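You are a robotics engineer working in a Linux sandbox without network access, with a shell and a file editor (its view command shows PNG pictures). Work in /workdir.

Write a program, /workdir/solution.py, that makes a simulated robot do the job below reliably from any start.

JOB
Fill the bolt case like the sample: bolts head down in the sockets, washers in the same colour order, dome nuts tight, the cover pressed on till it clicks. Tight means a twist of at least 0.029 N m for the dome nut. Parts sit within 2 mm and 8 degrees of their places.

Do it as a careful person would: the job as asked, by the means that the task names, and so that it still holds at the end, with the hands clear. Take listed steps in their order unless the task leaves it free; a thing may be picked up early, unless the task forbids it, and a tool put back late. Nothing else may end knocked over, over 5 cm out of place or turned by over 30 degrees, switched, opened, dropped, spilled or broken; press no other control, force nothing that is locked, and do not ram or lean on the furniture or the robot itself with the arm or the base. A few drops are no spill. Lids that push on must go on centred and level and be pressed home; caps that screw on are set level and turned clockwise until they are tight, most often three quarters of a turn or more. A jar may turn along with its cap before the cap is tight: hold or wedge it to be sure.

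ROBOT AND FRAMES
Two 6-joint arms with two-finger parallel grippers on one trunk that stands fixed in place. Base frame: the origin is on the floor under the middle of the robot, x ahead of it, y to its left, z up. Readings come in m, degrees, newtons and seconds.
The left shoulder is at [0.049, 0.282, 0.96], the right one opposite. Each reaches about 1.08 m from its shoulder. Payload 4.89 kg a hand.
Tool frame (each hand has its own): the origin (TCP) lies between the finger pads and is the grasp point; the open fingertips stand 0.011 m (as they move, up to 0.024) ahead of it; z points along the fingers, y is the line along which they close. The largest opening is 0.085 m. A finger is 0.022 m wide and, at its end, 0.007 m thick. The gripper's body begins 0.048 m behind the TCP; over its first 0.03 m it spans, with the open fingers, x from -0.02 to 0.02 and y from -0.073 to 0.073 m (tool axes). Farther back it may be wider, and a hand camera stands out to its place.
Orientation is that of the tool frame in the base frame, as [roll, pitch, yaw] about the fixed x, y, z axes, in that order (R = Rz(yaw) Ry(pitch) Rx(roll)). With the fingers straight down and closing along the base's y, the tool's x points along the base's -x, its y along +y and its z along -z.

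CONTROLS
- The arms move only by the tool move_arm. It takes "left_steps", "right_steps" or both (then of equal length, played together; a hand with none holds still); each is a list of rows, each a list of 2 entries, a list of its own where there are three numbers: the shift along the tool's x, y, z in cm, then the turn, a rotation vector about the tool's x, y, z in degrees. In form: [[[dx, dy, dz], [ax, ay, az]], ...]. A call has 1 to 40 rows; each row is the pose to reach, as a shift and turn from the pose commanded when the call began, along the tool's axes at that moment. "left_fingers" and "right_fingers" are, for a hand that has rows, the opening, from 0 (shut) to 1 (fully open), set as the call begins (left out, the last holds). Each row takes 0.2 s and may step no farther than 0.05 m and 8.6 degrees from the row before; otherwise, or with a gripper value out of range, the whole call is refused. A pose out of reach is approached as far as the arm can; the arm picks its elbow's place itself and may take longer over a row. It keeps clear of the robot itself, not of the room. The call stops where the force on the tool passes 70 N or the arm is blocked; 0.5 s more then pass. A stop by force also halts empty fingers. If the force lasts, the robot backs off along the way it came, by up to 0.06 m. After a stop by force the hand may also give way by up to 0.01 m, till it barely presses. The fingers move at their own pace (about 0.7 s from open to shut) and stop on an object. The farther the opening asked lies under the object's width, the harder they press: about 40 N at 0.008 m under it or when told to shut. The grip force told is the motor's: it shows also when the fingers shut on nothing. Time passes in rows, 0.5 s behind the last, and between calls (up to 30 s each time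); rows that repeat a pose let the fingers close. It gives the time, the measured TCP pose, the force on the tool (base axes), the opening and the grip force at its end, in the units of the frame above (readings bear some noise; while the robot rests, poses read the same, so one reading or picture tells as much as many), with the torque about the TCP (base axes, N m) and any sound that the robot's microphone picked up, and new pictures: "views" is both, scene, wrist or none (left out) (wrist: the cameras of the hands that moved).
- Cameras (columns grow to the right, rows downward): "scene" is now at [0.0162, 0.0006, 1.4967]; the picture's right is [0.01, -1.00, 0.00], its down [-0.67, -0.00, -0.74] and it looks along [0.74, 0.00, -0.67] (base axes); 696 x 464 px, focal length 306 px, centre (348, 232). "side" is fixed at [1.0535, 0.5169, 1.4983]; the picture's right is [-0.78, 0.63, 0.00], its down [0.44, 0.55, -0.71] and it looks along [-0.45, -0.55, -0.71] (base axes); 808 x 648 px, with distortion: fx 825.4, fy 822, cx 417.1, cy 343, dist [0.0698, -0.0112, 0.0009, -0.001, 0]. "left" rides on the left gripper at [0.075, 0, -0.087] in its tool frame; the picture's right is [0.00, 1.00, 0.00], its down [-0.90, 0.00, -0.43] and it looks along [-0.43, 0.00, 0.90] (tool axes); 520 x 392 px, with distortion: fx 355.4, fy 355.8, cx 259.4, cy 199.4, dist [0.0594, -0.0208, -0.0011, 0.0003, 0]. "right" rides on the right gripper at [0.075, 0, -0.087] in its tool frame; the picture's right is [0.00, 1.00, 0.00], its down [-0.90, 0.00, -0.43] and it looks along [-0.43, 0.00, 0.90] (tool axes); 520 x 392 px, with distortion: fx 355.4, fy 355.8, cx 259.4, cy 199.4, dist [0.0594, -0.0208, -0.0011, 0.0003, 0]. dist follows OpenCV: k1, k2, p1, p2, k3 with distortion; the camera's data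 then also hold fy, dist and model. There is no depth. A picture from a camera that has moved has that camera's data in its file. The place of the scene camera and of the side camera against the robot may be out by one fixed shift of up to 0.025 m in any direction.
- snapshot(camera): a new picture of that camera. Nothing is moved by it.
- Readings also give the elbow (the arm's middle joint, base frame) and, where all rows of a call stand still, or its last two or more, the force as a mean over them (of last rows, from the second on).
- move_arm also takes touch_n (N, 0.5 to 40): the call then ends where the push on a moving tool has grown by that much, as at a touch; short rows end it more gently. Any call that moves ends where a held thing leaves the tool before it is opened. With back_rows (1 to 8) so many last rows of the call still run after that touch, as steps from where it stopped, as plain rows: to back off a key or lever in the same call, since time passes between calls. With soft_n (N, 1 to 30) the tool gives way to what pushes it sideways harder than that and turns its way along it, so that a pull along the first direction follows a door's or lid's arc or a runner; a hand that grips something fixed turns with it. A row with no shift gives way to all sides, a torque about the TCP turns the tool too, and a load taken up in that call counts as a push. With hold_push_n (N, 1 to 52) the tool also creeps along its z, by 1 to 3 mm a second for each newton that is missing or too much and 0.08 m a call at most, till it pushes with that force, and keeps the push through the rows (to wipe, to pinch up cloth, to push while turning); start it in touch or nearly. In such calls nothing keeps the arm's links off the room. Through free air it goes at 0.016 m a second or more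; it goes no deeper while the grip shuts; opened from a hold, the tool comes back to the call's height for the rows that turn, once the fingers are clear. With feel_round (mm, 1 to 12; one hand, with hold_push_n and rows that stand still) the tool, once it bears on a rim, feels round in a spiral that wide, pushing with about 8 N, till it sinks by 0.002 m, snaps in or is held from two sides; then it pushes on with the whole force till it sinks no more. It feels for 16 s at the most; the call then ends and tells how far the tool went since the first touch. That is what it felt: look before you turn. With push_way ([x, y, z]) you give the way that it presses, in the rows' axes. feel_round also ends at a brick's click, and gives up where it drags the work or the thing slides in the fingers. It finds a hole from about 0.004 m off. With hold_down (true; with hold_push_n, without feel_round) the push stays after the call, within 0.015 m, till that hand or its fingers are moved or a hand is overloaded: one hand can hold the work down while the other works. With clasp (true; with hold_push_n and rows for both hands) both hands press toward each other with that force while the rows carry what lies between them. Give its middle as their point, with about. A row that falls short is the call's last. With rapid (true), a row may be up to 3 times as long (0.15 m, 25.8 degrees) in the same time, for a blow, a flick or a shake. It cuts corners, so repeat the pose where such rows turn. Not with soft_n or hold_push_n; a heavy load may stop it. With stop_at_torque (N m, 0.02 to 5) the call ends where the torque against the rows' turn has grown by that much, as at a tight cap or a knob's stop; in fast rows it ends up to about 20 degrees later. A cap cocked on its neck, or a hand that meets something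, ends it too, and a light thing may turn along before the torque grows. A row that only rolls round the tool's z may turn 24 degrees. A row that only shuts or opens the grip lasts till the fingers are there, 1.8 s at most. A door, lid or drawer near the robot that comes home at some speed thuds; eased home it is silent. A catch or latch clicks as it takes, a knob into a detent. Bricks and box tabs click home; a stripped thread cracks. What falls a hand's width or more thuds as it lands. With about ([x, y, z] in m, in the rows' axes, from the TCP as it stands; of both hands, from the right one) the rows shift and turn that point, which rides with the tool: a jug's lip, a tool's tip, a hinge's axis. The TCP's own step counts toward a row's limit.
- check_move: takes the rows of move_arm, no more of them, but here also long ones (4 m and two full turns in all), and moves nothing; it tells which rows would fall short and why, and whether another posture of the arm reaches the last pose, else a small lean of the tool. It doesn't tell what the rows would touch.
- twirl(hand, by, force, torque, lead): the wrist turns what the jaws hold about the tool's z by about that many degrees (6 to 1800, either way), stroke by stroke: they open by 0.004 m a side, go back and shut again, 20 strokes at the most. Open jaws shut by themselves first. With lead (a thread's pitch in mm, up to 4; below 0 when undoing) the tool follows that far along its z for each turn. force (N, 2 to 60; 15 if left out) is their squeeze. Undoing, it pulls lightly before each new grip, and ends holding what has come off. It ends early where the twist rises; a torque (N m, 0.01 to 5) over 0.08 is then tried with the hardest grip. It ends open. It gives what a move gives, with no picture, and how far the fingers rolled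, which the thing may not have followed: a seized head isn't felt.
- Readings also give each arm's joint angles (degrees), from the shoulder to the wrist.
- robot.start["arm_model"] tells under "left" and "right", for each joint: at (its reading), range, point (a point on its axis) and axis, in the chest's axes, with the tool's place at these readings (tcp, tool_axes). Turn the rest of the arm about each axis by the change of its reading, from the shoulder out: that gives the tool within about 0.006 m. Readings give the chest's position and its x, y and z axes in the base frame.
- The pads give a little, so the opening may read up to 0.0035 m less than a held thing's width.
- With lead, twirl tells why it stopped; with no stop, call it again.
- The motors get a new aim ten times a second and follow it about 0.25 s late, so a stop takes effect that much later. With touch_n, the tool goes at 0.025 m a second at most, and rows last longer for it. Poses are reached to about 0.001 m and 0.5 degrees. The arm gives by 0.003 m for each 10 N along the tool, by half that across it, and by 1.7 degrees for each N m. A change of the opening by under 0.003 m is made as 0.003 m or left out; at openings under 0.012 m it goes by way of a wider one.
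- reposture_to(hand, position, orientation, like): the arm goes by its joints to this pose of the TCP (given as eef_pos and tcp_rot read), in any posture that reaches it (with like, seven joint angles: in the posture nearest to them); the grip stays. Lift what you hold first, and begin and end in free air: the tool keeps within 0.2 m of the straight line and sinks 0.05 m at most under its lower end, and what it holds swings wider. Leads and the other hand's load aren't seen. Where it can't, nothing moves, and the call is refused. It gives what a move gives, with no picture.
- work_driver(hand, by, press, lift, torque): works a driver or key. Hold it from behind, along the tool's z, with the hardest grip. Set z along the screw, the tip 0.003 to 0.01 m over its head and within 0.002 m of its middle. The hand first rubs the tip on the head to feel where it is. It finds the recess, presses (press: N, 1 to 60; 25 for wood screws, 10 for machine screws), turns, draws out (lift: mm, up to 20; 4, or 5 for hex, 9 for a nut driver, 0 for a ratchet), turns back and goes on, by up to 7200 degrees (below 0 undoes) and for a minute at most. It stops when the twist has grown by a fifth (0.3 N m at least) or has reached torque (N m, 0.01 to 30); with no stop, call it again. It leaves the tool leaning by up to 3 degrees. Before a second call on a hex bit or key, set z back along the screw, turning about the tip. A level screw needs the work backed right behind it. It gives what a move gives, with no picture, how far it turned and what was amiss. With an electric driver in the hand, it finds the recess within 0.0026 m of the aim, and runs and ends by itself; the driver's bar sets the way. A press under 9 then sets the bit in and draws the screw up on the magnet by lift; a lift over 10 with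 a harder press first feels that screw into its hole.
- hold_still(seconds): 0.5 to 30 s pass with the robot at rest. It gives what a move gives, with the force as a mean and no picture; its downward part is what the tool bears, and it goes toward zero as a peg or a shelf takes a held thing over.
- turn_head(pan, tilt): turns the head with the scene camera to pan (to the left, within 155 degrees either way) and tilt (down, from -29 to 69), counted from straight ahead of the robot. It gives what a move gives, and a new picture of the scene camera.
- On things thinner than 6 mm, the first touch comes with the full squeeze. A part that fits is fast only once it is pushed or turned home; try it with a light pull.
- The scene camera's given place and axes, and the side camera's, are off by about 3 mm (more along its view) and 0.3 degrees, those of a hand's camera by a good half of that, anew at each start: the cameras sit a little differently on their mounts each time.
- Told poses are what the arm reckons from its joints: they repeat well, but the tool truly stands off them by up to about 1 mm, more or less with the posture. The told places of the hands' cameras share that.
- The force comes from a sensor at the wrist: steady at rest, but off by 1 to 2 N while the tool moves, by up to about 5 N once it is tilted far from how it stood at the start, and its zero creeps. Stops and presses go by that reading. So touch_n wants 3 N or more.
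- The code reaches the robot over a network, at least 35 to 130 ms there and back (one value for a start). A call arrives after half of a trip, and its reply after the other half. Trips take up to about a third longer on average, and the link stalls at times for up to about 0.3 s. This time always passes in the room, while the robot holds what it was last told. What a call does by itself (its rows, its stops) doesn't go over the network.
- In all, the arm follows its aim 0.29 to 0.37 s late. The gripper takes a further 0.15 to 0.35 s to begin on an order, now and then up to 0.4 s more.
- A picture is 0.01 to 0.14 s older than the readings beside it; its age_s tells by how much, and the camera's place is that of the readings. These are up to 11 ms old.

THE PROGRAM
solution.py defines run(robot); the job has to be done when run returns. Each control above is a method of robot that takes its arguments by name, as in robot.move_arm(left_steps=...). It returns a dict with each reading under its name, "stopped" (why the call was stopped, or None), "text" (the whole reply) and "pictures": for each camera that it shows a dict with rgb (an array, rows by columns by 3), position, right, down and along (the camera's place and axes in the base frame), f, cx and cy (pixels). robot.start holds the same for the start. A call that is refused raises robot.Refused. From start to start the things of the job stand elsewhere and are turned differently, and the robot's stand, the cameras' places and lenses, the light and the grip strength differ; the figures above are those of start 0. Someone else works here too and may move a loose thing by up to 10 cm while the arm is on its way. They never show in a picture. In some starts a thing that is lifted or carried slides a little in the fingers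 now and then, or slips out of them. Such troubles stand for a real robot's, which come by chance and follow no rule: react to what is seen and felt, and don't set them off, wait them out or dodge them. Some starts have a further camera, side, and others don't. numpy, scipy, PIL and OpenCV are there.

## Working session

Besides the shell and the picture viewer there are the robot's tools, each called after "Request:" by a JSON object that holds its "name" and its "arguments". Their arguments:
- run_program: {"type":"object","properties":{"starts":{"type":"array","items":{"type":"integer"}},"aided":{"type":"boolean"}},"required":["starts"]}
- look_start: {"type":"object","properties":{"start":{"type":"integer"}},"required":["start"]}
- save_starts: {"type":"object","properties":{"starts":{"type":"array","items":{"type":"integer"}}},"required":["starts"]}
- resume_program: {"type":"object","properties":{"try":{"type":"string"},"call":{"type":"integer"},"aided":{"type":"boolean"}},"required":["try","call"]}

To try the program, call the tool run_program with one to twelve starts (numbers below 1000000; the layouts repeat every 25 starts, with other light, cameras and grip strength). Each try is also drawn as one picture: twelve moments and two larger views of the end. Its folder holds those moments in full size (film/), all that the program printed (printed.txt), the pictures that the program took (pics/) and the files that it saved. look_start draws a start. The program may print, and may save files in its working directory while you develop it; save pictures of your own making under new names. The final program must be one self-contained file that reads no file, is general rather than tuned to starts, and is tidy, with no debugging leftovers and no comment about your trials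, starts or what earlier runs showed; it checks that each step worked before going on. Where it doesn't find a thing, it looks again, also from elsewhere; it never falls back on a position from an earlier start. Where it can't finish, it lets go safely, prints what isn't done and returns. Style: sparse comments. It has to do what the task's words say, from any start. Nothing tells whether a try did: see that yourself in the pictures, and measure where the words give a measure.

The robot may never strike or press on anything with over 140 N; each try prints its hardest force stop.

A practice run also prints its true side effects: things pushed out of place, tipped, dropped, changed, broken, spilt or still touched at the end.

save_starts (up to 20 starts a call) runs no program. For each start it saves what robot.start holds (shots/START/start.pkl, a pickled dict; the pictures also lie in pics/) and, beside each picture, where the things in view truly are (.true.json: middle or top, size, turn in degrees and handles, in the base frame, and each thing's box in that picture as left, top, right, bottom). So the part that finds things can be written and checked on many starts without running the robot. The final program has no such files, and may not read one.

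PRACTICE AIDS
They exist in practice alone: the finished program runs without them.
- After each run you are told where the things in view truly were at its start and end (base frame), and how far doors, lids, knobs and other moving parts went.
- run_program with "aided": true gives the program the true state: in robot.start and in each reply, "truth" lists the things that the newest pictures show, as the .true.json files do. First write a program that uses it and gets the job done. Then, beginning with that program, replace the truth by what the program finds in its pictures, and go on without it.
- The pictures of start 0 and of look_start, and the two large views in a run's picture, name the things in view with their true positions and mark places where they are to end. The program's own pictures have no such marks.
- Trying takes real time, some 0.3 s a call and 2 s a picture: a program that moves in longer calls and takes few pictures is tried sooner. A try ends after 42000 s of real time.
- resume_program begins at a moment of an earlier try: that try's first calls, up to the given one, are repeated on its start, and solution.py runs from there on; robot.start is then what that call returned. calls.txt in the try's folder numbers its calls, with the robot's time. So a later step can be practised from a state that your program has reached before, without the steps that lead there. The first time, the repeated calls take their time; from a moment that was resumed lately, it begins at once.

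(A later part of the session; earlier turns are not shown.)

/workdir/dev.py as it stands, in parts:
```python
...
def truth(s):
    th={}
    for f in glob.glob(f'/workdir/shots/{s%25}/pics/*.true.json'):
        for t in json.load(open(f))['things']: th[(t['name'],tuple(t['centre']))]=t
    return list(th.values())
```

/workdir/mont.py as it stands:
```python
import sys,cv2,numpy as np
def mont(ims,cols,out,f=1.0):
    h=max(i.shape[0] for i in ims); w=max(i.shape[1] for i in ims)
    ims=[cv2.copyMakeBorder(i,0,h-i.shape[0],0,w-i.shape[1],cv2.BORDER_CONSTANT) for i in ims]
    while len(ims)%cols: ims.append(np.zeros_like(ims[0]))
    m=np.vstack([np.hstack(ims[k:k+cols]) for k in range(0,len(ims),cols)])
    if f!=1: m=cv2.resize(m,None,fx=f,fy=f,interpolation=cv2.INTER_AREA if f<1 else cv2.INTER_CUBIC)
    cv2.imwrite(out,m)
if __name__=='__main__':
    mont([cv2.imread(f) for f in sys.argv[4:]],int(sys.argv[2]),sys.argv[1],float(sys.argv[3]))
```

```bash
cd /workdir && cat src/f_work.py
```

```text
# By kind: what is there before it, the height over the collar at which it meets that, and at which it ends
STACK = {"bolt": (SOCKET, 0.0, -HEAD_HEIGHT), "washer": (BOLT_IN_SOCKET, BOLT_TIP, 0.0),
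         "nut": (WASHER_ON_BOLT, BOLT_TIP, WASHER_HEIGHT)}
FREE_STROKES, TIGHT_STROKE, BRAKE_PUSH = 14, 79, 15
TRIES = 8


@dataclass
class Hold:
    """A part in the hand: its foot in the tool frame, and its yaw less the tool's."""
    part: Part
    plan: Plan
    foot: np.ndarray
    twist: float
    width: float
    edges: np.ndarray

    def pose(self, at, yaw):
        axes = tool_axes(yaw, self.plan.lean)
        return at - axes @ self.foot, axes

    def arc(self, at, start, end):
        """Poses that turn the part where it stands."""
        return [self.pose(at, yaw) for yaw in np.linspace(start, end, int(abs(end - start) / 24.5) + 2)[1:]]

    def at(self):
        return self.plan.arm.tcp + self.plan.arm.axes @ self.foot

    def lost(self):
        return self.plan.arm.opening < self.width - 2 * MM


class Job(Bench):
    def __init__(self, robot):
        super().__init__(robot)
        self.hold = None

    def collar(self, arm, socket):
        return arm.on_table(self.from_tray(0, SOCKET_YS[socket])) + UP * COLLAR_TOP

    # Taking and putting down

    def fetch(self, wanted, goal, goal_yaw, screw=False):
        """Takes up one of the wanted parts so that it can be brought to the goal."""
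        self.search(wanted)
        if not wanted():
            raise Mishap("the part was not found")
        options = [(plan_carry(arm, part, goal, goal_yaw, self.blocks(part), screw), part)
                   for part in wanted() for arm in self.arms]
        plan, part = min(options, key=lambda option: option[0].cost)
        if np.isinf(plan.cost):
            self.relay(wanted(), goal, goal_yaw, screw)
            return self.fetch(wanted, goal, goal_yaw, screw)
        self.pick(part, plan)
        return self.hold

    def relay(self, parts, goal, goal_yaw, screw):
        """Moves a part to a place from which an arm can bring it to the goal."""
        for part in parts:
            blocks = self.blocks(part)
            for spot in self.free_spots(self.from_tray(-0.12, 0) * [1, 0, 1], 0.028)[:60:4]:
                moved = replace(part, at=spot)
                plan = min((plan_carry(arm, part, spot, None, blocks) for arm in self.arms), key=lambda p: p.cost)
                moved.yaw += plan.place_yaw - plan.pick_yaw
                if np.isfinite(plan.cost) and any(np.isfinite(
                        plan_carry(arm, moved, goal, goal_yaw, blocks, screw).cost) for arm in self.arms):
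                    dbg("relay to", spot)  # DEV
                    self.pick(part, plan)
                    return self.set_down(spot, plan.place_yaw)
        self.parts = [part for part in self.parts if part not in parts]
        raise Mishap(f"a {parts[0].kind} is out of reach")

    def look_closely(self, arm, view, part):
        """The part as the picture shows it, or None if it isn't there."""
        at = arm.on_table(part.at)
        if part.kind == "cover":
            seen = fit_cover(view, at, part.yaw)
        else:
            seen = identify(view, at, 5 * MM, ["washer"] if part.kind == "washer" else ["bolt", "nut"])
        dbg("  look", seen)  # DEV
        same = part.kind != "washer" or abs(wrap(seen.hue - part.hue, 360)) < 20
        return seen if same and seen.share > CLOSE_SHARE[seen.kind] else None

    def pick(self, part, plan):
        arm, kind = plan.arm, part.kind
        dbg("pick", part, arm.side, plan.cost, plan.lean, plan.pick_yaw, plan.place_yaw)  # DEV
        width, wide, _ = GRIPS[kind]
        tcp, axes = grip_pose(kind, arm.on_table(part.at), plan.pick_yaw, plan.lean)
        view = self.go(arm, *arm.within_reach(tcp + UP * (0.1 if kind == "cover" else LOOK_RISE), axes), wide, True)
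        seen = self.look_closely(arm, view, part)
        self.parts.remove(part)
        if seen is None:
            self.scan(arm, part.at)
            raise Mishap(f"the {kind} was not where it had been")
        self.observe(arm, view, seen.at, (0.07, 0.1) if kind == "cover" else (0.05, 0.05), cover=False)
        seen.share = max(seen.share, part.share)
        self.parts = [other for other in self.parts if np.linalg.norm(other.at - seen.at) > 9 * MM] + [seen]
        if seen.kind != kind:
            seen.boltness *= 10
            raise Mishap(f"the {kind} was a {seen.kind}")
        yaw = plan.pick_yaw + (wrap(seen.yaw - part.yaw, 60) if kind in ("nut", "cover") else 0)
        if np.isinf(pose_costs(arm, kind, seen.at, [yaw], plan.lean, self.blocks(seen), 0.02)[0]):
            raise Mishap(f"there is no room to grip the {kind}")
        tcp, axes = grip_pose(kind, seen.at, yaw, plan.lean)
        arm.move(tcp + UP * 25 * MM, axes)
        arm.move(tcp, step=4 * MM, rest=1, touch_n=6)
        if arm.stopped:
            raise Mishap(f"the fingers met something above the {kind}")
        arm.set_fingers(width - 5 * MM if kind == "cover" else 0, views="wrist")
        dbg("  grip", arm.opening * 1000, arm.squeeze)  # DEV
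        if not -3 * MM < arm.opening - width < 1.2 * MM:
            arm.set_fingers(wide)
            raise Mishap(f"the grip missed the {kind}")
        foot = arm.axes.T @ (seen.at - arm.tcp) * [1, 0, 1]
        self.parts.remove(seen)
        self.hold = Hold(seen, replace(plan, pick_yaw=yaw), foot, seen.yaw - yaw_of(arm.axes), arm.opening,
                         edges_in_gap(arm.view(), foot))

    def bring(self, at, yaw):
        """Carries the held part over a place, checks that it still sits as it did, and gives the picture."""
        hold, arm = self.hold, self.hold.plan.arm
        view = self.go(arm, *hold.pose(at, yaw), look=True)
        if hold.lost():
            raise Mishap(f"the {hold.part.kind} slipped out of the fingers")
        shift = slide(hold.edges, edges_in_gap(view, hold.foot))
        dbg("  in hand", shift * 1000, arm.opening * 1000, hold.at() * 1000, near_truth(arm))  # DEV
        if hold.part.kind != "cover" and abs(shift) > 0.5 * MM:
            raise Mishap(f"the {hold.part.kind} slid in the fingers")
        return view

    def let_go(self, rise=30 * MM, **options):
        arm = self.hold.plan.arm
        arm.release(self.hold.width + 8 * MM)
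        self.hold = None
        arm.move(arm.aim + UP * rise, step=0.012, **options)

    def set_down(self, spot, yaw):
        """Stands the held part on the table."""
        hold, arm = self.hold, self.hold.plan.arm
        spot = arm.on_table(spot)
        self.go(arm, *hold.pose(spot + UP * 20 * MM, yaw))
        arm.move(arm.aim - UP * 10 * MM, step=4 * MM, touch_n=5)
        if not arm.stopped:
            arm.touch_down(20 * MM)
        self.parts.append(replace(hold.part, at=arm.on_table(hold.at()), yaw=yaw + hold.twist))
        self.let_go()

    def recover(self):
        """After a mishap: puts back what the hand holds, or looks for what it lost."""
        if self.hold and not self.hold.lost():
            self.set_down(self.hold.part.at, self.hold.plan.pick_yaw)
        elif self.hold:
            arm, at = self.hold.plan.arm, self.hold.at()
            self.hold = None
            self.scan(arm, arm.on_table(at))

    def attempt(self, step, *details):
        for tries_left in reversed(range(TRIES)):
            try:
                self.recover()
                return step(*details)
            except Mishap as mishap:
                dbg("MISHAP", mishap)  # DEV
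                if not tries_left:
                    raise

    # Filling the sockets

    def lower_onto(self, socket, yaw):
        """Lowers the held part onto a socket till it touches; gives the collar's middle."""
        hold, arm = self.hold, self.hold.plan.arm
        shape, entry, end = STACK[hold.part.kind]
        collar = self.collar(arm, socket)
        view = self.bring(collar + UP * LOOK_RISE, yaw)
        fit = locate(view, shape, collar, 4 * MM, yaw=self.tray_yaw)
        dbg("  target", (fit.at - collar) * 1000, fit.share)  # DEV
        if fit.share < 0.35:
            raise Mishap(f"socket {socket + 1} doesn't look ready for its {hold.part.kind}")
        arm.move(hold.pose(fit.at + UP * (entry + 10 * MM), yaw)[0], step=4 * MM, touch_n=6)
        if arm.stopped:
            raise Mishap(f"the {hold.part.kind} met something above its socket")
        arm.settle(*hold.pose(fit.at + UP * (entry + 4 * MM), yaw))
        met = arm.touch_down(entry - end + 12 * MM)
        dbg("  touch", met, (hold.at() - fit.at) * 1000, arm.force, near_truth(arm))  # DEV
        if hold.lost() or not met:
            raise Mishap(f"the {hold.part.kind} did not meet its socket")
        return fit.at

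    def loose(self, kind):
        return [part for part in self.parts if part.kind == kind]

    def hex_parts(self, kind, socket):
        """The surest of the loose bolts or nuts; failing those, any not clearly seen to be of the other kind."""
        if not self.loose(kind):
            for part in self.loose("nut" if kind == "bolt" else "bolt"):
                if abs(part.boltness) < 1:
                    part.kind, part.boltness = kind, 0.0
        return sorted(self.loose(kind), key=lambda part: -part.share)[:len(SOCKET_YS) - socket]

    def set_bolt(self, socket):
        flats = self.tray_yaw + 30
        hold = self.fetch(lambda: self.hex_parts("bolt", socket), self.collar(self.arms[0], socket), flats)
        arm, yaw = hold.plan.arm, hold.plan.place_yaw
        yaw += wrap(flats - hold.twist - yaw, 60)
        for _ in range(3):
            collar = self.lower_onto(socket, yaw)
            if hold.at()[2] < collar[2] - 0.8 * MM:
                break
        else:
            arm.move(arm.aim, rest=1, hold_push_n=8, feel_round=2, push_way=(arm.aim_axes.T @ -UP).tolist())
            arm.bear_down(3)
            dbg("  felt", (hold.at() - collar) * 1000, arm.force, near_truth(arm))  # DEV
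        self.let_go(15 * MM)
        height = self.feel_top(arm, collar + UP * BOLT_TIP, 2.2 * MM, 7 * MM, 6 * MM)
        dbg("  bolt tip", height and (height - collar[2]) * 1000, near_truth(arm))  # DEV
        if height is None or abs(height - collar[2] - BOLT_TIP) > 1.8 * MM:
            raise Trouble(f"the bolt did not go down into socket {socket + 1}")

    def washers_for(self, socket):
        """The loose washers whose colour is nearer to this socket's in the sample than to any other's."""
        return [part for part in self.loose("washer")
                if np.argmin(np.abs(wrap(np.array(self.hues) - part.hue, 360))) == socket]

    def set_washer(self, socket):
        hold = self.fetch(lambda: self.washers_for(socket), self.collar(self.arms[0], socket), None)
        arm = hold.plan.arm
        for _ in range(3):
            collar = self.lower_onto(socket, hold.plan.place_yaw)
            if hold.at()[2] < collar[2] + 6 * MM:
                break
        else:
            raise Mishap("the washer did not go over its bolt")
        self.let_go(collar[2] + LOOK_RISE - hold.at()[2], rest=1, views="wrist")
        view = arm.view()
        fit = locate(view, WASHER_ON_BOLT, collar, 4 * MM)
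        dbg("  washer", (fit.at - collar) * 1000, fit.share, washer_hue(view, fit.at), near_truth(arm))  # DEV
        if np.linalg.norm(fit.at - collar) > 1.5 * MM or not abs(wrap(washer_hue(view, fit.at) - hold.part.hue, 360)) < 20:
            raise Trouble(f"the washer doesn't lie flat in socket {socket + 1}")

    def set_nut(self, socket):
        hold = self.fetch(lambda: self.hex_parts("nut", socket), self.collar(self.arms[0], socket), None, screw=True)
        arm = hold.plan.arm
        collar = self.lower_onto(socket, hold.plan.place_yaw)
        if hold.at()[2] > collar[2] + BOLT_TIP + 2 * MM:
            raise Mishap("the nut did not go onto its bolt")
        self.run_down(collar)
        self.tighten(collar)
        self.let_go(12 * MM)
        top = collar + UP * (WASHER_HEIGHT + NUT_HEIGHT)
        height = self.feel_top(arm, top, 0, 7 * MM, 5 * MM)
        dbg("  nut top", height and (height - collar[2]) * 1000, near_truth(arm))  # DEV
        if height is None or abs(height - top[2]) > 1.8 * MM:
            raise Trouble(f"the nut in socket {socket + 1} is not down on its washer")

    def run_down(self, collar):
        """Turns the held nut clockwise, stroke by stroke, till it is nearly on its washer."""
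        hold, arm = self.hold, self.hold.plan.arm
        start, wide = hold.plan.place_yaw, GRIPS["nut"][1]
        tcp, axes = grip_pose("nut", np.zeros(3), 0, hold.plan.lean)
        for stroke in range(FREE_STROKES):
            foot = collar + UP * (BOLT_TIP - MM - (stroke + 0.5) * STROKE / 360 * THREAD_PITCH)
            arm.follow([hold.pose(foot, start)] * 4 + hold.arc(foot, start, start - STROKE), 0, rapid=True)
            dbg("   stroke", stroke, arm.opening * 1000, arm.force, (hold.at() - foot) * 1000, near_truth(arm))  # DEV
            if hold.lost():
                raise Mishap("the nut came off its bolt")
            hold.foot = -axes.T @ tcp
            arm.follow([arm.stay()] * 4 + hold.arc(foot, start - STROKE, start), wide, rapid=True)

    def tighten(self, collar):
        """Turns the nut on, with a push, till its bolt turns with it.

        The twist is too small for the wrist to feel. But a nut that is down takes the bolt's head along against
        the socket's walls, and is seen to spring back when let go. Quick strokes under a push brake the head
        with more than the twist asked for, as long as the fingers don't slide down onto the washer.
        """
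        hold, arm = self.hold, self.hold.plan.arm
        seat = collar + UP * WASHER_HEIGHT
        yaw = start = hold.plan.place_yaw
        push_per_squeeze, springs = 0.42, 0
        for _ in range(16):
            arm.follow(hold.arc(seat + UP * 1.7 * MM, yaw, start), rapid=True)
            arm.set_fingers(0)
            if hold.lost():
                raise Mishap("the nut came off its bolt")
            z0 = (hold.at() - seat)[2] * 1000  # DEV
            arm.bear_down(min(push_per_squeeze * arm.squeeze, BRAKE_PUSH), rows=3)
            sunk, yaw = np.append(seat[:2], (arm.aim + arm.aim_axes @ hold.foot)[2]), start - TIGHT_STROKE
            arm.follow(hold.arc(sunk, start, yaw), rapid=True)
            on_washer = hold.at()[2] < seat[2] - 0.7 * MM
            held = arm.squeeze, arm.force, z0, (hold.at() - seat) * 1000  # DEV
            arm.bear_down(2, rows=3)
            arm.release(GRIPS["nut"][1], views="wrist")
            spring = wrap(locate(arm.view(), NUT, seat, 2 * MM, hexagonal=True).yaw - 30 - yaw, 60)
            if on_washer:
                push_per_squeeze *= 0.85
            elif spring > 9:
                springs += 1
            dbg("   tight", spring, springs, *held, near_truth(arm))  # DEV
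            if springs == 3:
                return
            start = hold.plan.place_yaw - 20 + wrap(yaw + spring - hold.plan.place_yaw + 20, 60)
        raise Trouble("a nut does not get tight")

    # The cover

    def set_cover(self):
        seat = self.tray + UP * COVER_SEAT
        hold = self.fetch(lambda: self.loose("cover"), seat, self.tray_yaw)
        arm = hold.plan.arm
        seat, yaw = self.seat_of_cover(arm), hold.plan.place_yaw
        self.bring(seat + UP * LOOK_RISE, yaw)
        arm.move(hold.pose(seat + UP * 14 * MM, yaw)[0], step=4 * MM, touch_n=6)
        if not arm.stopped:
            arm.settle(*hold.pose(seat + UP * 10 * MM, yaw))
            arm.touch_down(18 * MM)
        dbg("  cover", (hold.at() - seat) * 1000, arm.force, near_truth(arm))  # DEV
        if hold.lost() or hold.at()[2] > seat[2] + 2.5 * MM:
            raise Mishap("the cover did not go over the tray")
        self.let_go()

    def seat_of_cover(self, arm):
        return arm.on_table(self.tray) + UP * COVER_SEAT

    def press_cover(self):
        arm = self.nearest_arm(self.tray)
        top = self.seat_of_cover(arm) + UP * COVER_HEIGHT
        height = self.feel_top(arm, top, 1.0, 10 * MM, 5 * MM)
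        dbg("  cover top", height and (height - top[2]) * 1000, near_truth(arm))  # DEV
        if height is None:
            raise Trouble("the cover is not on the tray")
        for force in (25, 38, 50):
            arm.bear_down(force, rows=8)
            arm.bear_down(3)
            dbg("  sounds", arm.sounds, near_truth(arm))  # DEV
            if any("snap" in sound or "click" in sound for each in self.arms for sound in each.sounds):
                return
        raise Trouble("the cover did not click")

    def clear_hands(self):
        """Stands down whatever is held, and takes both arms away."""
        try:
            self.recover()
        except Trouble:
            if self.hold:
                self.let_go()
        for arm in self.arms:
            self.park(arm)


def run(robot):
    job = Job(robot)  # FINAL
    job, skip = dev_job(robot)  # DEV
    steps = [("look over the table", job.survey)]
    for name, step in (("bolt", job.set_bolt), ("washer", job.set_washer), ("nut", job.set_nut)):
        steps += [(f"{name} {socket + 1}", partial(step, socket)) for socket in range(len(SOCKET_YS))]
    steps += [("set the cover on", job.set_cover), ("press the cover home", job.press_cover)]
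    steps = steps[skip:]  # DEV
    try:
        while steps:
            step_mark(job, steps)  # DEV
            job.attempt(steps[0][1])
            steps.pop(0)
        print("The case is filled and closed.")
    except (Trouble, robot.Refused) as trouble:
        print(f"Stopped: {trouble}. Not done: {', '.join(name for name, _ in steps)}.")
    job.clear_hands()
```

```bash
cd /workdir && cp -r src src_026 && cat harness.py && cat dev.py && cat t6.py && cat t4.py && cat st.py mkresume.py && cat exp4.py && ls runs | tail -30
```

```text
# ---- dev harness
import pickle as _pk, time as _tm, traceback as _tb
np.set_printoptions(suppress=True,precision=4,linewidth=200,legacy='1.25')
_dbg=[]
def dbg(*a,sep=' '):
    def f(x):
        if isinstance(x,Part): return '%s %s yaw %.0f sh %.2f hue %.0f b %.2f'%(x.kind,np.round(x.at*1000,1),x.yaw,x.share,x.hue,x.boltness)
        if isinstance(x,(float,np.floating)): return '%.4g'%x
        if isinstance(x,np.ndarray) and np.abs(x).max()>2: return str(np.round(x,1))
        return str(x)
    _dbg.append(('[%d] '%REC.n if REC else '')+sep.join(map(f,a)))
REC=None
def near_truth(arm):
    out=[]
    for t in (arm.reply.get("truth") or []):
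        if np.linalg.norm(np.array(t['centre'])[:2]-arm.tcp[:2])<0.02 and 'tray' not in t['name']: out.append('%s(%d,%d,%d y%d t%d)'%(t['name'].split()[-1][:4],*np.round(np.array(t['centre'])*1000),t['yaw'],t['tilt']))
    return ' '.join(out)
class _Rec:
    def __init__(s,r): s._r=r; s.log=[]; s.start=r.start; s.Refused=r.Refused; s.n=0
    def __getattr__(s,k):
        f=getattr(s._r,k)
        def g(**a):
            o=f(**a); s.n+=1
            s.log.append((k,a,{x:y for x,y in o.items()}))
            if o.get('heard'): dbg('HEARD',o['heard'])
            if o.get('stopped') and 'changed by as much' not in o['stopped']: dbg('STOPPED',o['stopped'])
            return o
        return g
_run=globals().get("run_exp",run)
def run(robot):
    global REC
    REC=r=_Rec(robot); t0=_tm.time()
    try: _run(r)
    except BaseException:
        dbg(_tb.format_exc()); raise
    finally:
        dbg('real time',_tm.time()-t0)
        st={k:v for k,v in robot.start.items() if k!='pictures'}
        _pk.dump((st,r.log),open('log.pkl','wb'))
        open('debug.txt','w').write('\n'.join(_dbg)+'\n')
def freeze(job):
    """the job's state as plain data"""
    import copy
    def plain(x):
        if isinstance(x,Arm): return ('arm',x.side)
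        if isinstance(x,(Part,Plan,Hold)): return (type(x).__name__,{k:plain(v) for k,v in vars(x).items()})
        if isinstance(x,(list,set)): return type(x)(plain(v) for v in x)
        return x
    return _pk.dumps(({k:plain(v) for k,v in vars(job).items()},
        [{k:(v if k!='reply' else {a:b for a,b in v.items() if a!='pictures'}) for k,v in vars(a).items() if k!='robot'} for a in job.arms]))
def thaw(robot,text):
    import base64,zlib
    d,arms=_pk.loads(zlib.decompress(base64.b64decode(text)))
    A={}
    for a in arms:
        A[a['side']]=arm=object.__new__(Arm); vars(arm).update(a); arm.robot=robot
    def real(x):
        if isinstance(x,tuple) and len(x)==2 and isinstance(x[0],str):
            if x[0]=='arm': return A[x[1]]
            o=object.__new__(globals()[x[0]]); vars(o).update({k:real(v) for k,v in x[1].items()}); return o
        if isinstance(x,(list,set)): return type(x)(real(v) for v in x)
        return x
    job=object.__new__(Job); vars(job).update({k:real(v) for k,v in d.items()})
    return job

STATES={}
def step_mark(job,steps):
    dbg("==",steps[0][0],max(a.reply["clock"] for a in job.arms))
    if REC:
        import base64,zlib
        STATES[REC.n]=(15-len(steps),base64.b64encode(zlib.compress(freeze(job))).decode())
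        _pk.dump(STATES,open('states.pkl','wb'))
def dev_job(robot):
    if 'STATE' in globals(): return thaw(robot,STATE),SKIP
    return Job(robot),0
import glob,pickle,json,sys,time
src=''.join(open(f).read()+'\n' for f in sorted(glob.glob('/workdir/src/*.py')))
exec(compile(src+open('/workdir/harness.py').read(),'src','exec'))
from mont import mont
np.set_printoptions(suppress=True,precision=4,linewidth=170)
def load(d):
    st,log=pickle.load(open(d+'/log.pkl','rb')); V=[]
    for i,(k,a,o) in enumerate(log):
        for side in ('left','right'):
            if side in (o.get('pictures') or {}) and side+'_eef_pos' in o:
                v=View(o['pictures'][side],o[side+'_eef_pos'],o[side+'_opening'],np.zeros(6)); v.side=side; v.call=i+1; v.opening=o[side+'_opening']; v.reply=o; V.append(v)
    return st,log,V
def bgr(x): return cv2.cvtColor(x,cv2.COLOR_RGB2BGR)
def truth(s):
    th={}
    for f in glob.glob(f'/workdir/shots/{s%25}/pics/*.true.json'):
        for t in json.load(open(f))['things']: th[(t['name'],tuple(t['centre']))]=t
    return list(th.values())
import re,sys
for d in sys.argv[1:]:
    print(d); tot=None
    for l in open(d+'/debug.txt'):
        b=re.search(r'bolt\(\S+ y(-?\d+) t(\d+)',l); n=re.search(r'nut\(\S+ y(-?\d+) t(\d+)',l); w=re.search(r'wash\(\S+ y(-?\d+) t(\d+)',l)
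        if 'pick nut' in l: lean=l.split()[-3]; off=None
        if not(n and (b or w)): continue
        if b and w: off=int(w[1])-int(b[1])
        if b: by=int(b[1])
        else: by=int(w[1])-(off or 0)
        rel=int(n[1])-by
        if ' touch ' in l: tot=0; last=rel; out=[]
        elif 'stroke' in l: tot+=(last-rel+60)%360-60; last=rel
        elif 'tight' in l:
            tot+=(last-rel+120)%360-120; last=rel; v=re.findall(r'-?\d+\.?\d*(?:e-?\d+)?',l.split('tight')[1])
            out.append('%d(s%.0f %.1f>%.1f%s)'%(tot,float(v[0]),float(v[6]),float(v[9]),' t'+n[2] if int(n[2])>2 else '')); g=v[2]
        elif 'nut top' in l: tot+=(last-rel+120)%360-120; print('  ',tot,'lean',lean,'grip',g,'bolt',(by%60)-30,' '.join(out))
from dev import *
class R: 
    def __init__(s,st): s.start=st
for s in map(int,sys.argv[1:]):
    st=pickle.load(open(f'shots/{s}/start.pkl','rb'))
    job=Job(R(st)); T=truth(s)
    tray=[t['centre'][:2] for t in T if 'tray' in t['name']]+[np.array(t['centre'][:2])-[.095,0] for t in T if 'sample' in t['name']]
    if not tray: print(s,'no tray'); continue
    job.tray=np.array([*tray[0],.8]); job.tray_yaw=0; job.sample=job.from_tray(.095,0)
    for a in job.arms: a.table=.8
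    for t in T:
        k=t['name'].split()[-1]
        if k in GRIPS: job.parts.append(Part(k,np.array([*t['centre'][:2],.8]),t['yaw']+(90 if k=='cover' else 0),1,hue=['gre','pur','red','blu'].index(t['name'][:3]) if k=='washer' else 0))
    out=[]; t0=time.time()
    for kind in ('bolt','washer','nut','cover'):
        for k in range(4 if kind!='cover' else 1):
            c=[p for p in job.parts if p.kind==kind and (kind!='washer' or p.hue==k)]
            if not c: out.append('?'); continue
            goal=job.collar(job.arms[0],k) if kind!='cover' else job.tray+UP*COVER_SEAT
            gy={'bolt':30,'cover':0}.get(kind)
            plan,part=min([(plan_carry(a,p,goal,gy,job.blocks(p),kind=='nut'),p) for p in c for a in job.arms],key=lambda o:o[0].cost)
            out.append('%s%d'%(plan.arm.side[0],plan.lean) if np.isfinite(plan.cost) else 'RELAY'); job.parts.remove(part)
        out.append('|')
    print(s,job.tray[:2],' '.join(out),'%.1fs'%(time.time()-t0))
"""st.py rundir call: state.py from the step mark at that call"""
import sys,pickle
S=pickle.load(open(sys.argv[1]+'/states.pkl','rb')); k,t=S[int(sys.argv[2])]
open('state.py','w').write('STATE=%r\nSKIP=%d\n'%(t,k))
"""mkresume.py rundir call [srcdir]: replays the log to get the job's state at that call -> state.py"""
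import sys,glob,pickle,base64,zlib
d,N=sys.argv[1],int(sys.argv[2]); sd=sys.argv[3] if len(sys.argv)>3 else 'src'
src=''.join(l for f in sorted(glob.glob(sd+'/*.py')) for l in open(f) if not l.rstrip().endswith('# FINAL'))
exec(compile(src+open('harness.py').read(),'src','exec'))
st,log=pickle.load(open(d+'/log.pkl','rb'))
class Stop(BaseException): pass
class Fake:
    Refused=KeyError
    def __init__(s): s.start=st; s.n=0
    def __getattr__(s,k):
        def g(**a):
            if s.n>=N: raise Stop
            s.n+=1; return log[s.n-1][2]
        return g
jobs=[]; J=Job
class Job(J):
    def __init__(s,r): super().__init__(r); jobs.append(s)
try: _run(Fake())
except Stop: pass
open('state.py','w').write('STATE=%r\n'%base64.b64encode(zlib.compress(freeze(jobs[0]))).decode())
print('\n'.join(_dbg[-3:]))
def rel(arm):
    T={t['name'].split()[-1]:t for t in arm.reply['truth'] if np.linalg.norm(np.array(t['centre'])[:2]-arm.tcp[:2])<0.019}
    if 'bolt' not in T or 'nut' not in T: return str({k:t['yaw'] for k,t in T.items()})
    b,n=T['bolt'],T['nut']
    return 'phi %5.1f total %5.1f t%.0f'%(wrap(30-b['yaw'],60),1673+(204-(n['yaw']-b['yaw'])+20)%360-20,n['tilt'])
def run_exp(robot):
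    job=thaw(robot,STATE); hold=job.hold; arm=hold.plan.arm
    collar=np.array([0.7996,-0.1620,arm.table+COLLAR_TOP]); seat=collar+UP*WASHER_HEIGHT
    yaw=hold.plan.place_yaw
    def tips(): return (arm.tcp[2]-tip_depth(0.01)-seat[2])*1000
    def mz(n=6):
        v=[arm.reply['right_moment'][2]]
        for _ in range(n-1):
            arm.follow([arm.stay()]); v.append(arm.reply['right_moment'][2])
        return np.mean(v)
    at=seat+UP*1.2*MM
    arm.move(*hold.pose(at,yaw)); arm.set_fingers(0)
    arm.follow(hold.arc(at,yaw,yaw-70),rapid=True)
    ys=yaw-70-np.arange(1,20)*5.0; R=[]
    for y in ys:
        arm.follow([hold.pose(at-UP*1.2*MM,y)]*2); m=mz(); R.append((m,rel(arm),arm.force,tips()))
    arm.follow([hold.pose(at,y)]*2)
    arm.set_fingers(20*MM); arm.follow(hold.arc(at,y,ys[0]+5),rapid=True)
    for y,r in zip(ys,R):
        arm.follow([hold.pose(at,y)]*2); m=mz(4); dbg(y,'held %.4f free %.4f diff %.4f'%(r[0],m,r[0]-m),*r[1:])
014_start0
015_start0
016_start0
017_start0
018_start0
018_start11
019_start0
020_start11
021_start11
022_start11
023_start1
023_start12
023_start13
023_start18
023_start2
023_start4
024_start1
025_start1
026_start10
026_start14
026_start16
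026_start18
026_start2
026_start20
026_start21
026_start22
026_start6
026_start7
026_start8
026_start9
```

View /workdir/start0/pics/000_side.png

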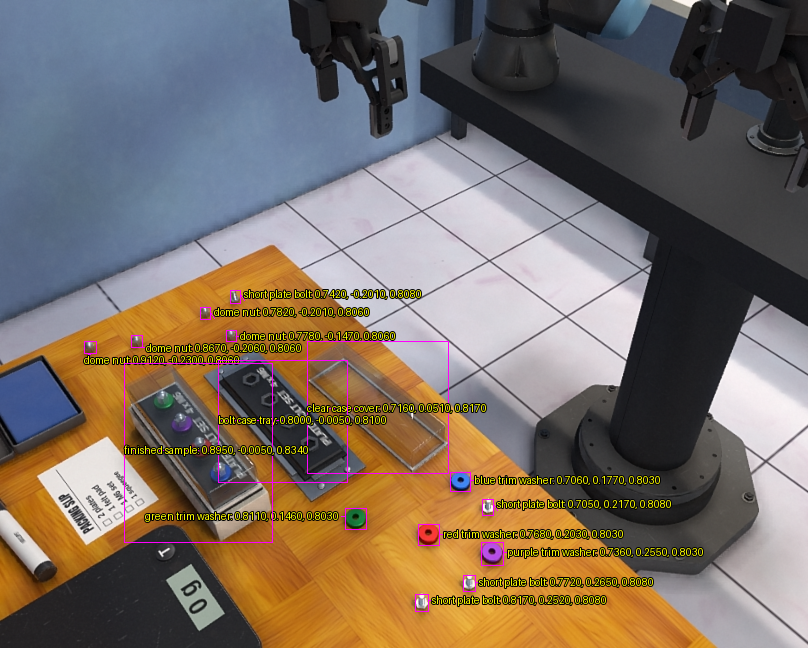

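```bash
cd /workdir && ls shots && time python t4.py $(seq 0 24)
```

```text
0
1
10
11
12
13
14
15
16
17
18
19
2
20
21
22
23
24
3
4
5
6
7
8
9
0 [ 0.8   -0.005] l0 r0 l0 l0 | l0 l0 l0 r0 | r0 r0 r0 r0 | l0 | 2.9s
1 [ 0.8   -0.105] r0 r0 l0 l0 | r0 l5 r0 l5 | r0 r0 r0 r0 | r0 | 2.8s
2 [ 0.8   -0.005] r0 r0 l0 l0 | l0 l0 r0 l0 | r0 l0 r0 r0 | r0 | 2.6s
3 no tray
4 no tray
5 no tray
6 no tray
7 [ 0.8   -0.005] r0 l0 l0 l0 | l0 r0 l0 l0 | r0 l0 r0 r0 | l0 | 2.8s
8 no tray
9 [0.8   0.045] l0 l0 l0 r5 | l0 l0 l0 l0 | l0 l0 l0 l0 | r0 | 3.2s
10 [0.8   0.045] l0 l0 l0 r5 | l0 l0 l0 l0 | l0 r0 r0 l5 | l0 | 2.9s
11 no tray
12 [0.85  0.045] l0 l0 l0 l5 | l0 l0 l0 l10 | l0 l0 l0 l20 | l0 | 3.0s
13 [ 0.85  -0.105] r0 r0 l10 l5 | l20 l15 l10 r5 | r0 r0 r0 r0 | r5 | 2.5s
14 [ 0.75  -0.005] r0 l0 l0 l0 | l0 l0 l0 l0 | r0 l0 r0 l5 | l0 | 3.3s
15 [ 0.75  -0.105] r0 l0 l0 l0 | r0 l0 r0 r0 | r0 r0 r0 l0 | l0 | 3.3s
16 [0.8   0.045] l0 l0 r5 l15 | l0 l0 l0 l0 | l0 r0 l0 r5 | r0 | 2.6s
17 no tray
18 no tray
19 [ 0.75  -0.055] r0 l0 r0 l0 | r0 l0 r0 l0 | r0 r0 r0 r0 | l0 | 3.1s
20 no tray
21 [0.9   0.045] r10 l10 l5 r20 | RELAY l10 l5 l5 | r20 l15 RELAY RELAY | l10 | 1.7s
22 [0.8   0.045] r0 r0 l0 l0 | l0 l0 l0 l0 | r0 l0 l0 l5 | r0 | 3.2s
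23 [0.8   0.045] l0 l0 r0 l5 | l0 l0 l0 l0 | r0 r0 r0 r20 | r0 | 2.9s
24 no tray
real	0m43.226s
user	0m43.318s
sys	0m0.088s
```

```bash
cd /workdir && for s in 16 20 21; do echo == $s; grep -E 'MISHAP|STOPPED|HEARD|relay|felt' runs/026_start$s/debug.txt; cat runs/026_start$s/printed.txt | tail -3; done; sed -n '/^\[[0-9]*\] tray$/,/==/p' runs/026_start16/debug.txt; nproc
```

```text
== 16
[83] MISHAP a bolt is out of reach
[85] MISHAP the bolt was a nut
[87] MISHAP the bolt was a nut
[89] MISHAP the bolt was a nut
[91] MISHAP the bolt was a nut
[92] MISHAP a bolt is out of reach
[93] MISHAP a bolt is out of reach
[94] MISHAP a bolt is out of reach
Stopped: a bolt is out of reach. Not done: bolt 4, washer 1, washer 2, washer 3, washer 4, nut 1, nut 2, nut 3, nut 4, set the cover on, press the cover home.
== 20
[240] STOPPED stopped in row 9 (left hand): the held thing left the tool; the commanded pose is now the measured one
[240] MISHAP the left arm stopped in row 9 (left hand): the held thing left the tool; the commanded pose is now the measured one
[336] relay to [ 0.7697 -0.0352  0.7994]
[450] MISHAP a nut is out of reach
[453] MISHAP a nut is out of reach
[455] MISHAP a nut is out of reach
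[457] MISHAP a nut is out of reach
[459] MISHAP a nut is out of reach
[461] MISHAP a nut is out of reach
[463] MISHAP a nut is out of reach
[465] MISHAP a nut is out of reach
Stopped: a nut is out of reach. Not done: nut 4, set the cover on, press the cover home.
== 21
[101] relay to [ 0.7697 -0.0653  0.8016]
[347] relay to [ 0.7697 -0.0653  0.8016]
[441] MISHAP a nut is out of reach
[445] MISHAP a nut is out of reach
[453] MISHAP a nut is out of reach
[462] MISHAP a nut is out of reach
[471] MISHAP a nut is out of reach
[480] MISHAP a nut is out of reach
[489] MISHAP a nut is out of reach
[498] MISHAP a nut is out of reach
Stopped: a nut is out of reach. Not done: nut 4, set the cover on, press the cover home.
[37] tray
[0.7996 0.0449 0.8038]
0.04453
nut [ 719.3 -112.7  800.3] yaw 13 sh 0.83 hue 0 b -0.72
bolt [848.1  -7.6 800.3] yaw 43 sh 0.87 hue 0 b 0.68
nut [ 850.  -111.6  800.3] yaw 5 sh 0.79 hue 0 b -0.68
bolt [908.1 -82.3 800.3] yaw 20 sh 0.88 hue 0 b 0.82
nut [ 869.4 -191.1  800.3] yaw 30 sh 0.72 hue 0 b -0.32
washer [679.3 271.8 803.8] yaw 0 sh 0.81 hue -80 b 0.00
washer [770.  398.9 803.8] yaw 0 sh 0.64 hue 2 b 0.00
nut [794.3 245.6 800.3] yaw 22 sh 0.74 hue 0 b -0.25
washer [825.3 236.  803.8] yaw 0 sh 0.84 hue -138 b 0.00
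washer [837.1 181.4 803.8] yaw 0 sh 0.80 hue 143 b 0.00
bolt [894.2 317.4 803.8] yaw 23 sh 0.84 hue 0 b 0.35
bolt [909.3 191.8 803.8] yaw 32 sh 0.87 hue 0 b 0.42
cover [695.   62.9 800.3] yaw 6 sh 0.72 hue 0 b 0.00
[37] == bolt 1 149.8
2
```

```bash
cd /workdir && sed -n '/== bolt 1/,$p' runs/026_start16/debug.txt | cut -c1-200 | head -80; head -20 runs/026_start16/debug.txt | cut -c1-200
```

```text
[37] == bolt 1 149.8
[37] pick bolt [894.2 317.4 803.8] yaw 23 sh 0.84 hue 0 b 0.35 left 5.125 0 -21.54 -14.96
[38]   look bolt [896.  316.3 799.6] yaw 34 sh 0.73 hue 0 b 0.33
[41]   grip 5.5 35
[42]    match 1 0.8954
[42]   in hand 0 5.5 [800.  -12.  855.7] bolt(800,-12,864 y-30 t0)
[42]   target [0.3951 0.6132 0.    ] 0.652
[47]   touch True [ 0.1 -0.3 -4. ] [-0.1  0.4  1.1] bolt(800,-12,821 y-31 t0)
[52]   bolt tip 12.21 bolt(800,-12,821 y-30 t0)
[52] == bolt 2 181.1
[52] pick bolt [909.3 191.8 803.8] yaw 32 sh 0.87 hue 0 b 0.42 left 7.869 0 47.11 -14.96
[53]   look bolt [911.2 190.6 799.6] yaw 29 sh 0.76 hue 0 b 0.33
[53]       blob bolt [911.2 190.6 799.6] yaw 29 sh 0.76 hue 0 b 0.33
[56]   grip 5.5 34.4
[57]    match 1 0.627
[57]   in hand 0 5.5 [799.5  25.1 856.1] bolt(799,25,865 y-152 t0)
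[57]   target [0.1724 0.4032 0.    ] 0.6949
[60]   touch True [-0.1293  0.0326 -1.9993] [-0.2  0.1  0.2] bolt(799,26,823 y-152 t0)
[65]   bolt tip 12 bolt(800,26,821 y-148 t0)
[65] == bolt 3 209.9
[65] pick bolt [908.1 -82.3 800.3] yaw 20 sh 0.88 hue 0 b 0.82 right 13.75 5 79.91 30.04
[67]   look bolt [907.  -82.3 800.3] yaw 37 sh 0.70 hue 0 b 0.17
[67]       blob bolt [907.  -82.3 800.3] yaw 36 sh 0.71 hue 0 b 0.17
[70]   grip 5.1 34.5
[71]    match 1 0.6627
[71]   in hand 0 5.1 [799.3  64.3 856.6] bolt(798,65,864 y31 t0)
[71]   target [ 0.3845 -0.6256  0.    ] 0.7471
[78]   touch True [ 0.2  0.  -4.2] [0.4 0.2 1.5] bolt(799,64,821 y31 t0)
[83]   bolt tip 11.96 bolt(799,64,821 y30 t0)
[83] == bolt 4 248.3
[83] MISHAP a bolt is out of reach
[83] pick bolt [ 719.3 -112.7  800.3] yaw 13 sh 0.83 hue 0 b 0.00 left 3.521 0 -32 -14.96
[85]   look nut [ 719.  -111.   799.6] yaw 13 sh 0.54 hue 0 b -0.25
[85]       blob nut [ 719.  -111.   799.6] yaw 13 sh 0.55 hue 0 b -0.25
[85] MISHAP the bolt was a nut
[85] pick bolt [ 850.  -111.6  800.3] yaw 5 sh 0.79 hue 0 b 0.00 right 9.113 5 5.488 30.04
[87]   look nut [ 848.3 -111.3  800.3] yaw 4 sh 0.63 hue 0 b -0.36
[87]       blob nut [ 848.3 -111.3  800.3] yaw 4 sh 0.63 hue 0 b -0.36
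[87] MISHAP the bolt was a nut
[87] pick bolt [794.3 245.6 800.3] yaw 22 sh 0.74 hue 0 b 0.00 left 4.405 0 -8.215 0.04453
[89]   look nut [791.8 245.7 799.6] yaw 3 sh 0.54 hue 0 b -0.22
[89]       blob nut [791.8 245.7 799.6] yaw 3 sh 0.54 hue 0 b -0.22
[89] MISHAP the bolt was a nut
[89] pick bolt [ 869.4 -191.1  800.3] yaw 30 sh 0.72 hue 0 b 0.00 right 9.385 5 15.05 15.04
[91]   look nut [ 868.8 -190.8  800.3] yaw 19 sh 0.60 hue 0 b -0.29
[91]       blob nut [ 868.8 -190.7  800.3] yaw 19 sh 0.60 hue 0 b -0.29
[91] MISHAP the bolt was a nut
[92]       blob nut [671.   94.9 800.3] yaw 45 sh 0.34 hue 0 b -0.05
[92]       blob nut [678.5  27.  800.3] yaw 40 sh 0.33 hue 0 b -0.15
[92]       blob nut [683.4 -17.7 800.3] yaw 40 sh 0.40 hue 0 b -0.01
[92]       blob nut [719.4  94.2 800.3] yaw 43 sh 0.30 hue 0 b -0.01
[92]       blob nut [721.7  73.5 800.3] yaw 42 sh 0.27 hue 0 b -0.02
[92]       blob nut [ 719.6 -112.2  800.3] yaw 5 sh 0.69 hue 0 b -0.07
[92]       blob nut [724.2  51.4 800.3] yaw 39 sh 0.29 hue 0 b -0.03
[92]       blob nut [727.7  19.6 800.3] yaw 38 sh 0.30 hue 0 b -0.03
[92]       blob nut [723.3  -9.5 800.3] yaw 14 sh 0.32 hue 0 b -0.03
[92]       blob bolt [848.7  -7.  800.3] yaw 22 sh 0.76 hue 0 b 0.01
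[92]       blob nut [ 849.6 -112.   800.3] yaw 5 sh 0.82 hue 0 b -0.31
[92]       blob nut [1010.4  -45.5  800.3] yaw 20 sh 0.50 hue 0 b -0.20
[92] MISHAP a bolt is out of reach
[93]       blob nut [672.6  79.3 800.3] yaw 43 sh 0.33 hue 0 b -0.07
[93]       blob nut [679.3  20.6 800.3] yaw 37 sh 0.34 hue 0 b -0.15
[93]       blob nut [683.5 -17.7 800.3] yaw 40 sh 0.40 hue 0 b -0.02
[93]       blob nut [716.4 122.4 800.3] yaw 42 sh 0.30 hue 0 b -0.04
[93]       blob nut [721.7  73.7 800.3] yaw 41 sh 0.27 hue 0 b -0.01
[93]       blob nut [ 719.7 -112.2  800.3] yaw 2 sh 0.73 hue 0 b -0.14
[93]       blob nut [724.4  50.6 800.3] yaw 38 sh 0.30 hue 0 b -0.03
[93]       blob nut [728.7  13.1 800.3] yaw 37 sh 0.30 hue 0 b -0.02
[93]       blob nut [723.7  -9.7 800.3] yaw 13 sh 0.33 hue 0 b -0.03
[93]       blob bolt [848.7  -7.1 800.3] yaw 22 sh 0.77 hue 0 b 0.05
[93]       blob nut [ 849.7 -112.1  800.3] yaw 3 sh 0.81 hue 0 b -0.30
[93]       blob nut [1010.4  -45.6  800.3] yaw 20 sh 0.51 hue 0 b -0.21
[93] MISHAP a bolt is out of reach
[94]       blob nut [671.2  93.3 800.3] yaw 45 sh 0.35 hue 0 b -0.06
[94]       blob nut [678.5  26.6 800.3] yaw 40 sh 0.33 hue 0 b -0.15
[94]       blob nut [683.5 -17.8 800.3] yaw 40 sh 0.40 hue 0 b -0.02
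[94]       blob nut [717.3 112.8 800.3] yaw 42 sh 0.31 hue 0 b -0.06
[94]       blob nut [719.9  89.  800.3] yaw 44 sh 0.28 hue 0 b -0.04
[94]       blob nut [ 719.7 -112.2  800.3] yaw 2 sh 0.71 hue 0 b -0.11
[94]       blob nut [724.2  51.7 800.3] yaw 40 sh 0.31 hue 0 b -0.02
[0] == look over the table 0
[5] tray [0.7997 0.0442 0.8038] -0.4361 [0.8929 0.0459 0.8038] [ 142.9  -92.9   -3.6 -136.4]
[7]       blob nut [678.7  22.  803.8] yaw 33 sh 0.35 hue 0 b -0.18
[7]       blob nut [682.7 -17.7 803.8] yaw 40 sh 0.41 hue 0 b -0.02
[7]       blob nut [717.  110.8 803.8] yaw 44 sh 0.30 hue 0 b -0.02
[7]       blob nut [718.9  95.4 803.8] yaw 41 sh 0.30 hue 0 b -0.07
[7]       blob nut [721.   73.2 803.8] yaw 39 sh 0.28 hue 0 b -0.04
[7]       blob nut [ 718.3 -111.7  803.8] yaw 4 sh 0.76 hue 0 b -0.16
[7]       blob nut [727.6  12.7 803.8] yaw 40 sh 0.31 hue 0 b -0.04
[7]       blob nut [724.7 -13.  803.8] yaw 18 sh 0.37 hue 0 b -0.04
[7]       blob bolt [847.   -7.3 803.8] yaw 24 sh 0.79 hue 0 b 0.08
[7]       blob nut [ 848.1 -111.8  803.8] yaw -2 sh 0.76 hue 0 b -0.20
[7]       blob bolt [905.7 -82.4 803.8] yaw 49 sh 0.87 hue 0 b 0.22
[7]       blob nut [1008.5  -45.8  803.8] yaw 18 sh 0.52 hue 0 b -0.19
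[8]       blob bolt [ 719.4 -111.2  803.8] yaw 9 sh 0.81 hue 0 b 0.01
[8]       blob nut [720.1 -12.6 803.8] yaw 27 sh 0.34 hue 0 b -0.01
[8]       blob nut [727.2  -2.4 803.8] yaw 21 sh 0.29 hue 0 b -0.03
[8]       blob bolt [847.3  -6.8 803.8] yaw 41 sh 0.87 hue 0 b 0.22
[8]       blob nut [ 848.3 -111.2  803.8] yaw 5 sh 0.70 hue 0 b -0.11
[8]       blob nut [ 867.4 -190.5  803.8] yaw 26 sh 0.72 hue 0 b -0.17
```

```bash
cd /workdir && ls shots/16/pics shots/21/pics shots/20/pics && python - <<'E'
from dev import *
for s in range(25):
    T=truth(s)
    print(s, sorted(set(t['name'] for t in T)) if s==0 else '', len(T))
for s in (16,21,20):
    print(s)
    for t in truth(s): print('  ',t['name'],t['centre'],t.get('yaw'),t.get('size'))
E
```

```text
shots/16/pics:
000_left.json
000_left.png
000_left.true.json
000_right.json
000_right.png
000_right.true.json
000_scene.json
000_scene.png
000_scene.true.json
000_side.json
000_side.png
000_side.true.json

shots/20/pics:
000_left.json
000_left.png
000_left.true.json
000_right.json
000_right.png
000_right.true.json
000_scene.json
000_scene.png
000_scene.true.json
000_side.json
000_side.png
000_side.true.json

shots/21/pics:
000_left.json
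000_left.png
000_left.true.json
000_right.json
000_right.png
000_right.true.json
000_scene.json
000_scene.png
000_scene.true.json
000_side.json
000_side.png
000_side.true.json
0 ['blue trim washer', 'bolt case tray', 'clear case cover', 'dome nut', 'finished sample', 'green trim washer', 'purple trim washer', 'red trim washer', 'short plate bolt'] 15
1  14
2  15
3  13
4  13
5  13
6  13
7  15
8  13
9  14
10  16
11  13
12  14
13  15
14  14
15  15
16  14
17  13
18  13
19  14
20  13
21  14
22  14
23  14
24  13
16
   short plate bolt [0.911, 0.19, 0.808] -94.0 [0.01, 0.012, 0.016]
   blue trim washer [0.828, 0.235, 0.803] 81.0 [0.02, 0.019, 0.006]
   short plate bolt [0.896, 0.316, 0.808] -26.0 [0.01, 0.012, 0.016]
   red trim washer [0.771, 0.398, 0.803] 50.0 [0.02, 0.019, 0.006]
   short plate bolt [0.847, -0.006, 0.808] 161.0 [0.01, 0.012, 0.016]
   purple trim washer [0.68, 0.271, 0.803] 20.0 [0.02, 0.019, 0.006]
   short plate bolt [0.906, -0.081, 0.808] 97.0 [0.01, 0.012, 0.016]
   green trim washer [0.84, 0.179, 0.803] -135.0 [0.02, 0.019, 0.006]
   dome nut [0.792, 0.245, 0.806] 65.0 [0.01, 0.012, 0.012]
   dome nut [0.848, -0.111, 0.806] 4.0 [0.01, 0.012, 0.012]
   dome nut [0.719, -0.111, 0.806] -50.0 [0.01, 0.012, 0.012]
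   dome nut [0.869, -0.19, 0.806] 21.0 [0.01, 0.012, 0.012]
   clear case cover [0.694, 0.063, 0.817] -83.0 [0.168, 0.05, 0.034]
   bolt case tray [0.8, 0.045, 0.81] -90.0 [0.17, 0.052, 0.014]
21
   short plate bolt [0.863, -0.121, 0.808] 99.0 [0.01, 0.012, 0.016]
   blue trim washer [0.946, 0.23, 0.803] -136.0 [0.02, 0.019, 0.006]
   short plate bolt [0.915, -0.107, 0.808] 9.0 [0.01, 0.012, 0.016]
   red trim washer [0.947, 0.187, 0.803] -147.0 [0.02, 0.019, 0.006]
   short plate bolt [0.933, 0.313, 0.808] 133.0 [0.01, 0.012, 0.016]
   purple trim washer [0.807, 0.242, 0.803] 16.0 [0.02, 0.019, 0.006]
   short plate bolt [0.807, 0.157, 0.808] -108.0 [0.01, 0.012, 0.016]
   green trim washer [0.846, 0.157, 0.803] -27.0 [0.02, 0.019, 0.006]
   dome nut [0.896, -0.142, 0.806] 23.0 [0.01, 0.012, 0.012]
   dome nut [0.772, -0.14, 0.806] -95.0 [0.01, 0.012, 0.012]
   dome nut [0.985, 0.156, 0.806] 8.0 [0.01, 0.012, 0.012]
   dome nut [0.84, -0.077, 0.806] -120.0 [0.01, 0.012, 0.012]
   clear case cover [0.811, 0.045, 0.817] -90.0 [0.168, 0.05, 0.034]
   bolt case tray [0.9, 0.045, 0.81] -90.0 [0.17, 0.052, 0.014]
20
   short plate bolt [0.797, 0.202, 0.808] -97.0 [0.01, 0.012, 0.016]
   blue trim washer [0.966, 0.177, 0.803] -173.0 [0.02, 0.019, 0.006]
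   short plate bolt [0.918, 0.18, 0.808] -32.0 [0.01, 0.012, 0.016]
   red trim washer [0.873, 0.281, 0.803] -175.0 [0.02, 0.019, 0.006]
   short plate bolt [0.811, 0.25, 0.808] -80.0 [0.01, 0.012, 0.016]
   purple trim washer [0.865, 0.321, 0.803] -13.0 [0.02, 0.019, 0.006]
   short plate bolt [0.958, 0.247, 0.808] -74.0 [0.01, 0.012, 0.016]
   green trim washer [0.816, 0.34, 0.803] -122.0 [0.02, 0.019, 0.006]
   dome nut [0.781, -0.06, 0.806] 84.0 [0.01, 0.012, 0.012]
   dome nut [0.853, -0.116, 0.806] -103.0 [0.01, 0.012, 0.012]
   dome nut [0.888, -0.094, 0.806] -74.0 [0.01, 0.012, 0.012]
   dome nut [0.913, -0.137, 0.806] 105.0 [0.01, 0.012, 0.012]
   clear case cover [0.813, 0.072, 0.817] -97.0 [0.168, 0.05, 0.034]
```

```bash
cd /workdir && python - <<'E'
from dev import *
ims=[]
for s in (16,21,20,13):
    f=f'shots/{s}/pics/000_scene.png'
    im=cv2.imread(f); ims.append(cv2.resize(im[90:290,170:500],None,fx=2.2,fy=2.2,interpolation=cv2.INTER_CUBIC))
cv2.imwrite('v/a.png',np.vstack([np.hstack(ims[:2]),np.hstack(ims[2:])]))
E
cat z4.py; grep -n "left-\|true\b" runs/026_start20/*.txt | head; ls runs/026_start20
```

```text
from dev import *
ims=[]
for a in sys.argv[1:]:
    d,c=a.split(':'); st,log,V=load(glob.glob('runs/'+d)[0])
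    for c in c.split(','):
        v=[v for v in V if v.call==int(c)][0]; im=bgr(v.rgb).copy()
        cv2.putText(im,d+' '+c,(5,20),0,0.6,(0,255,255),2); ims.append(im)
        print(d,c,[(t['centre'],t['yaw']) for t in v.reply.get('truth',[]) if 'cover' in t['name']])
    del log,V
mont(ims,3 if len(ims)>4 else 2,'v/a.png',1)
calls.txt
debug.txt
film
film.png
log.pkl
pics
printed.txt
solution.py
states.pkl
```

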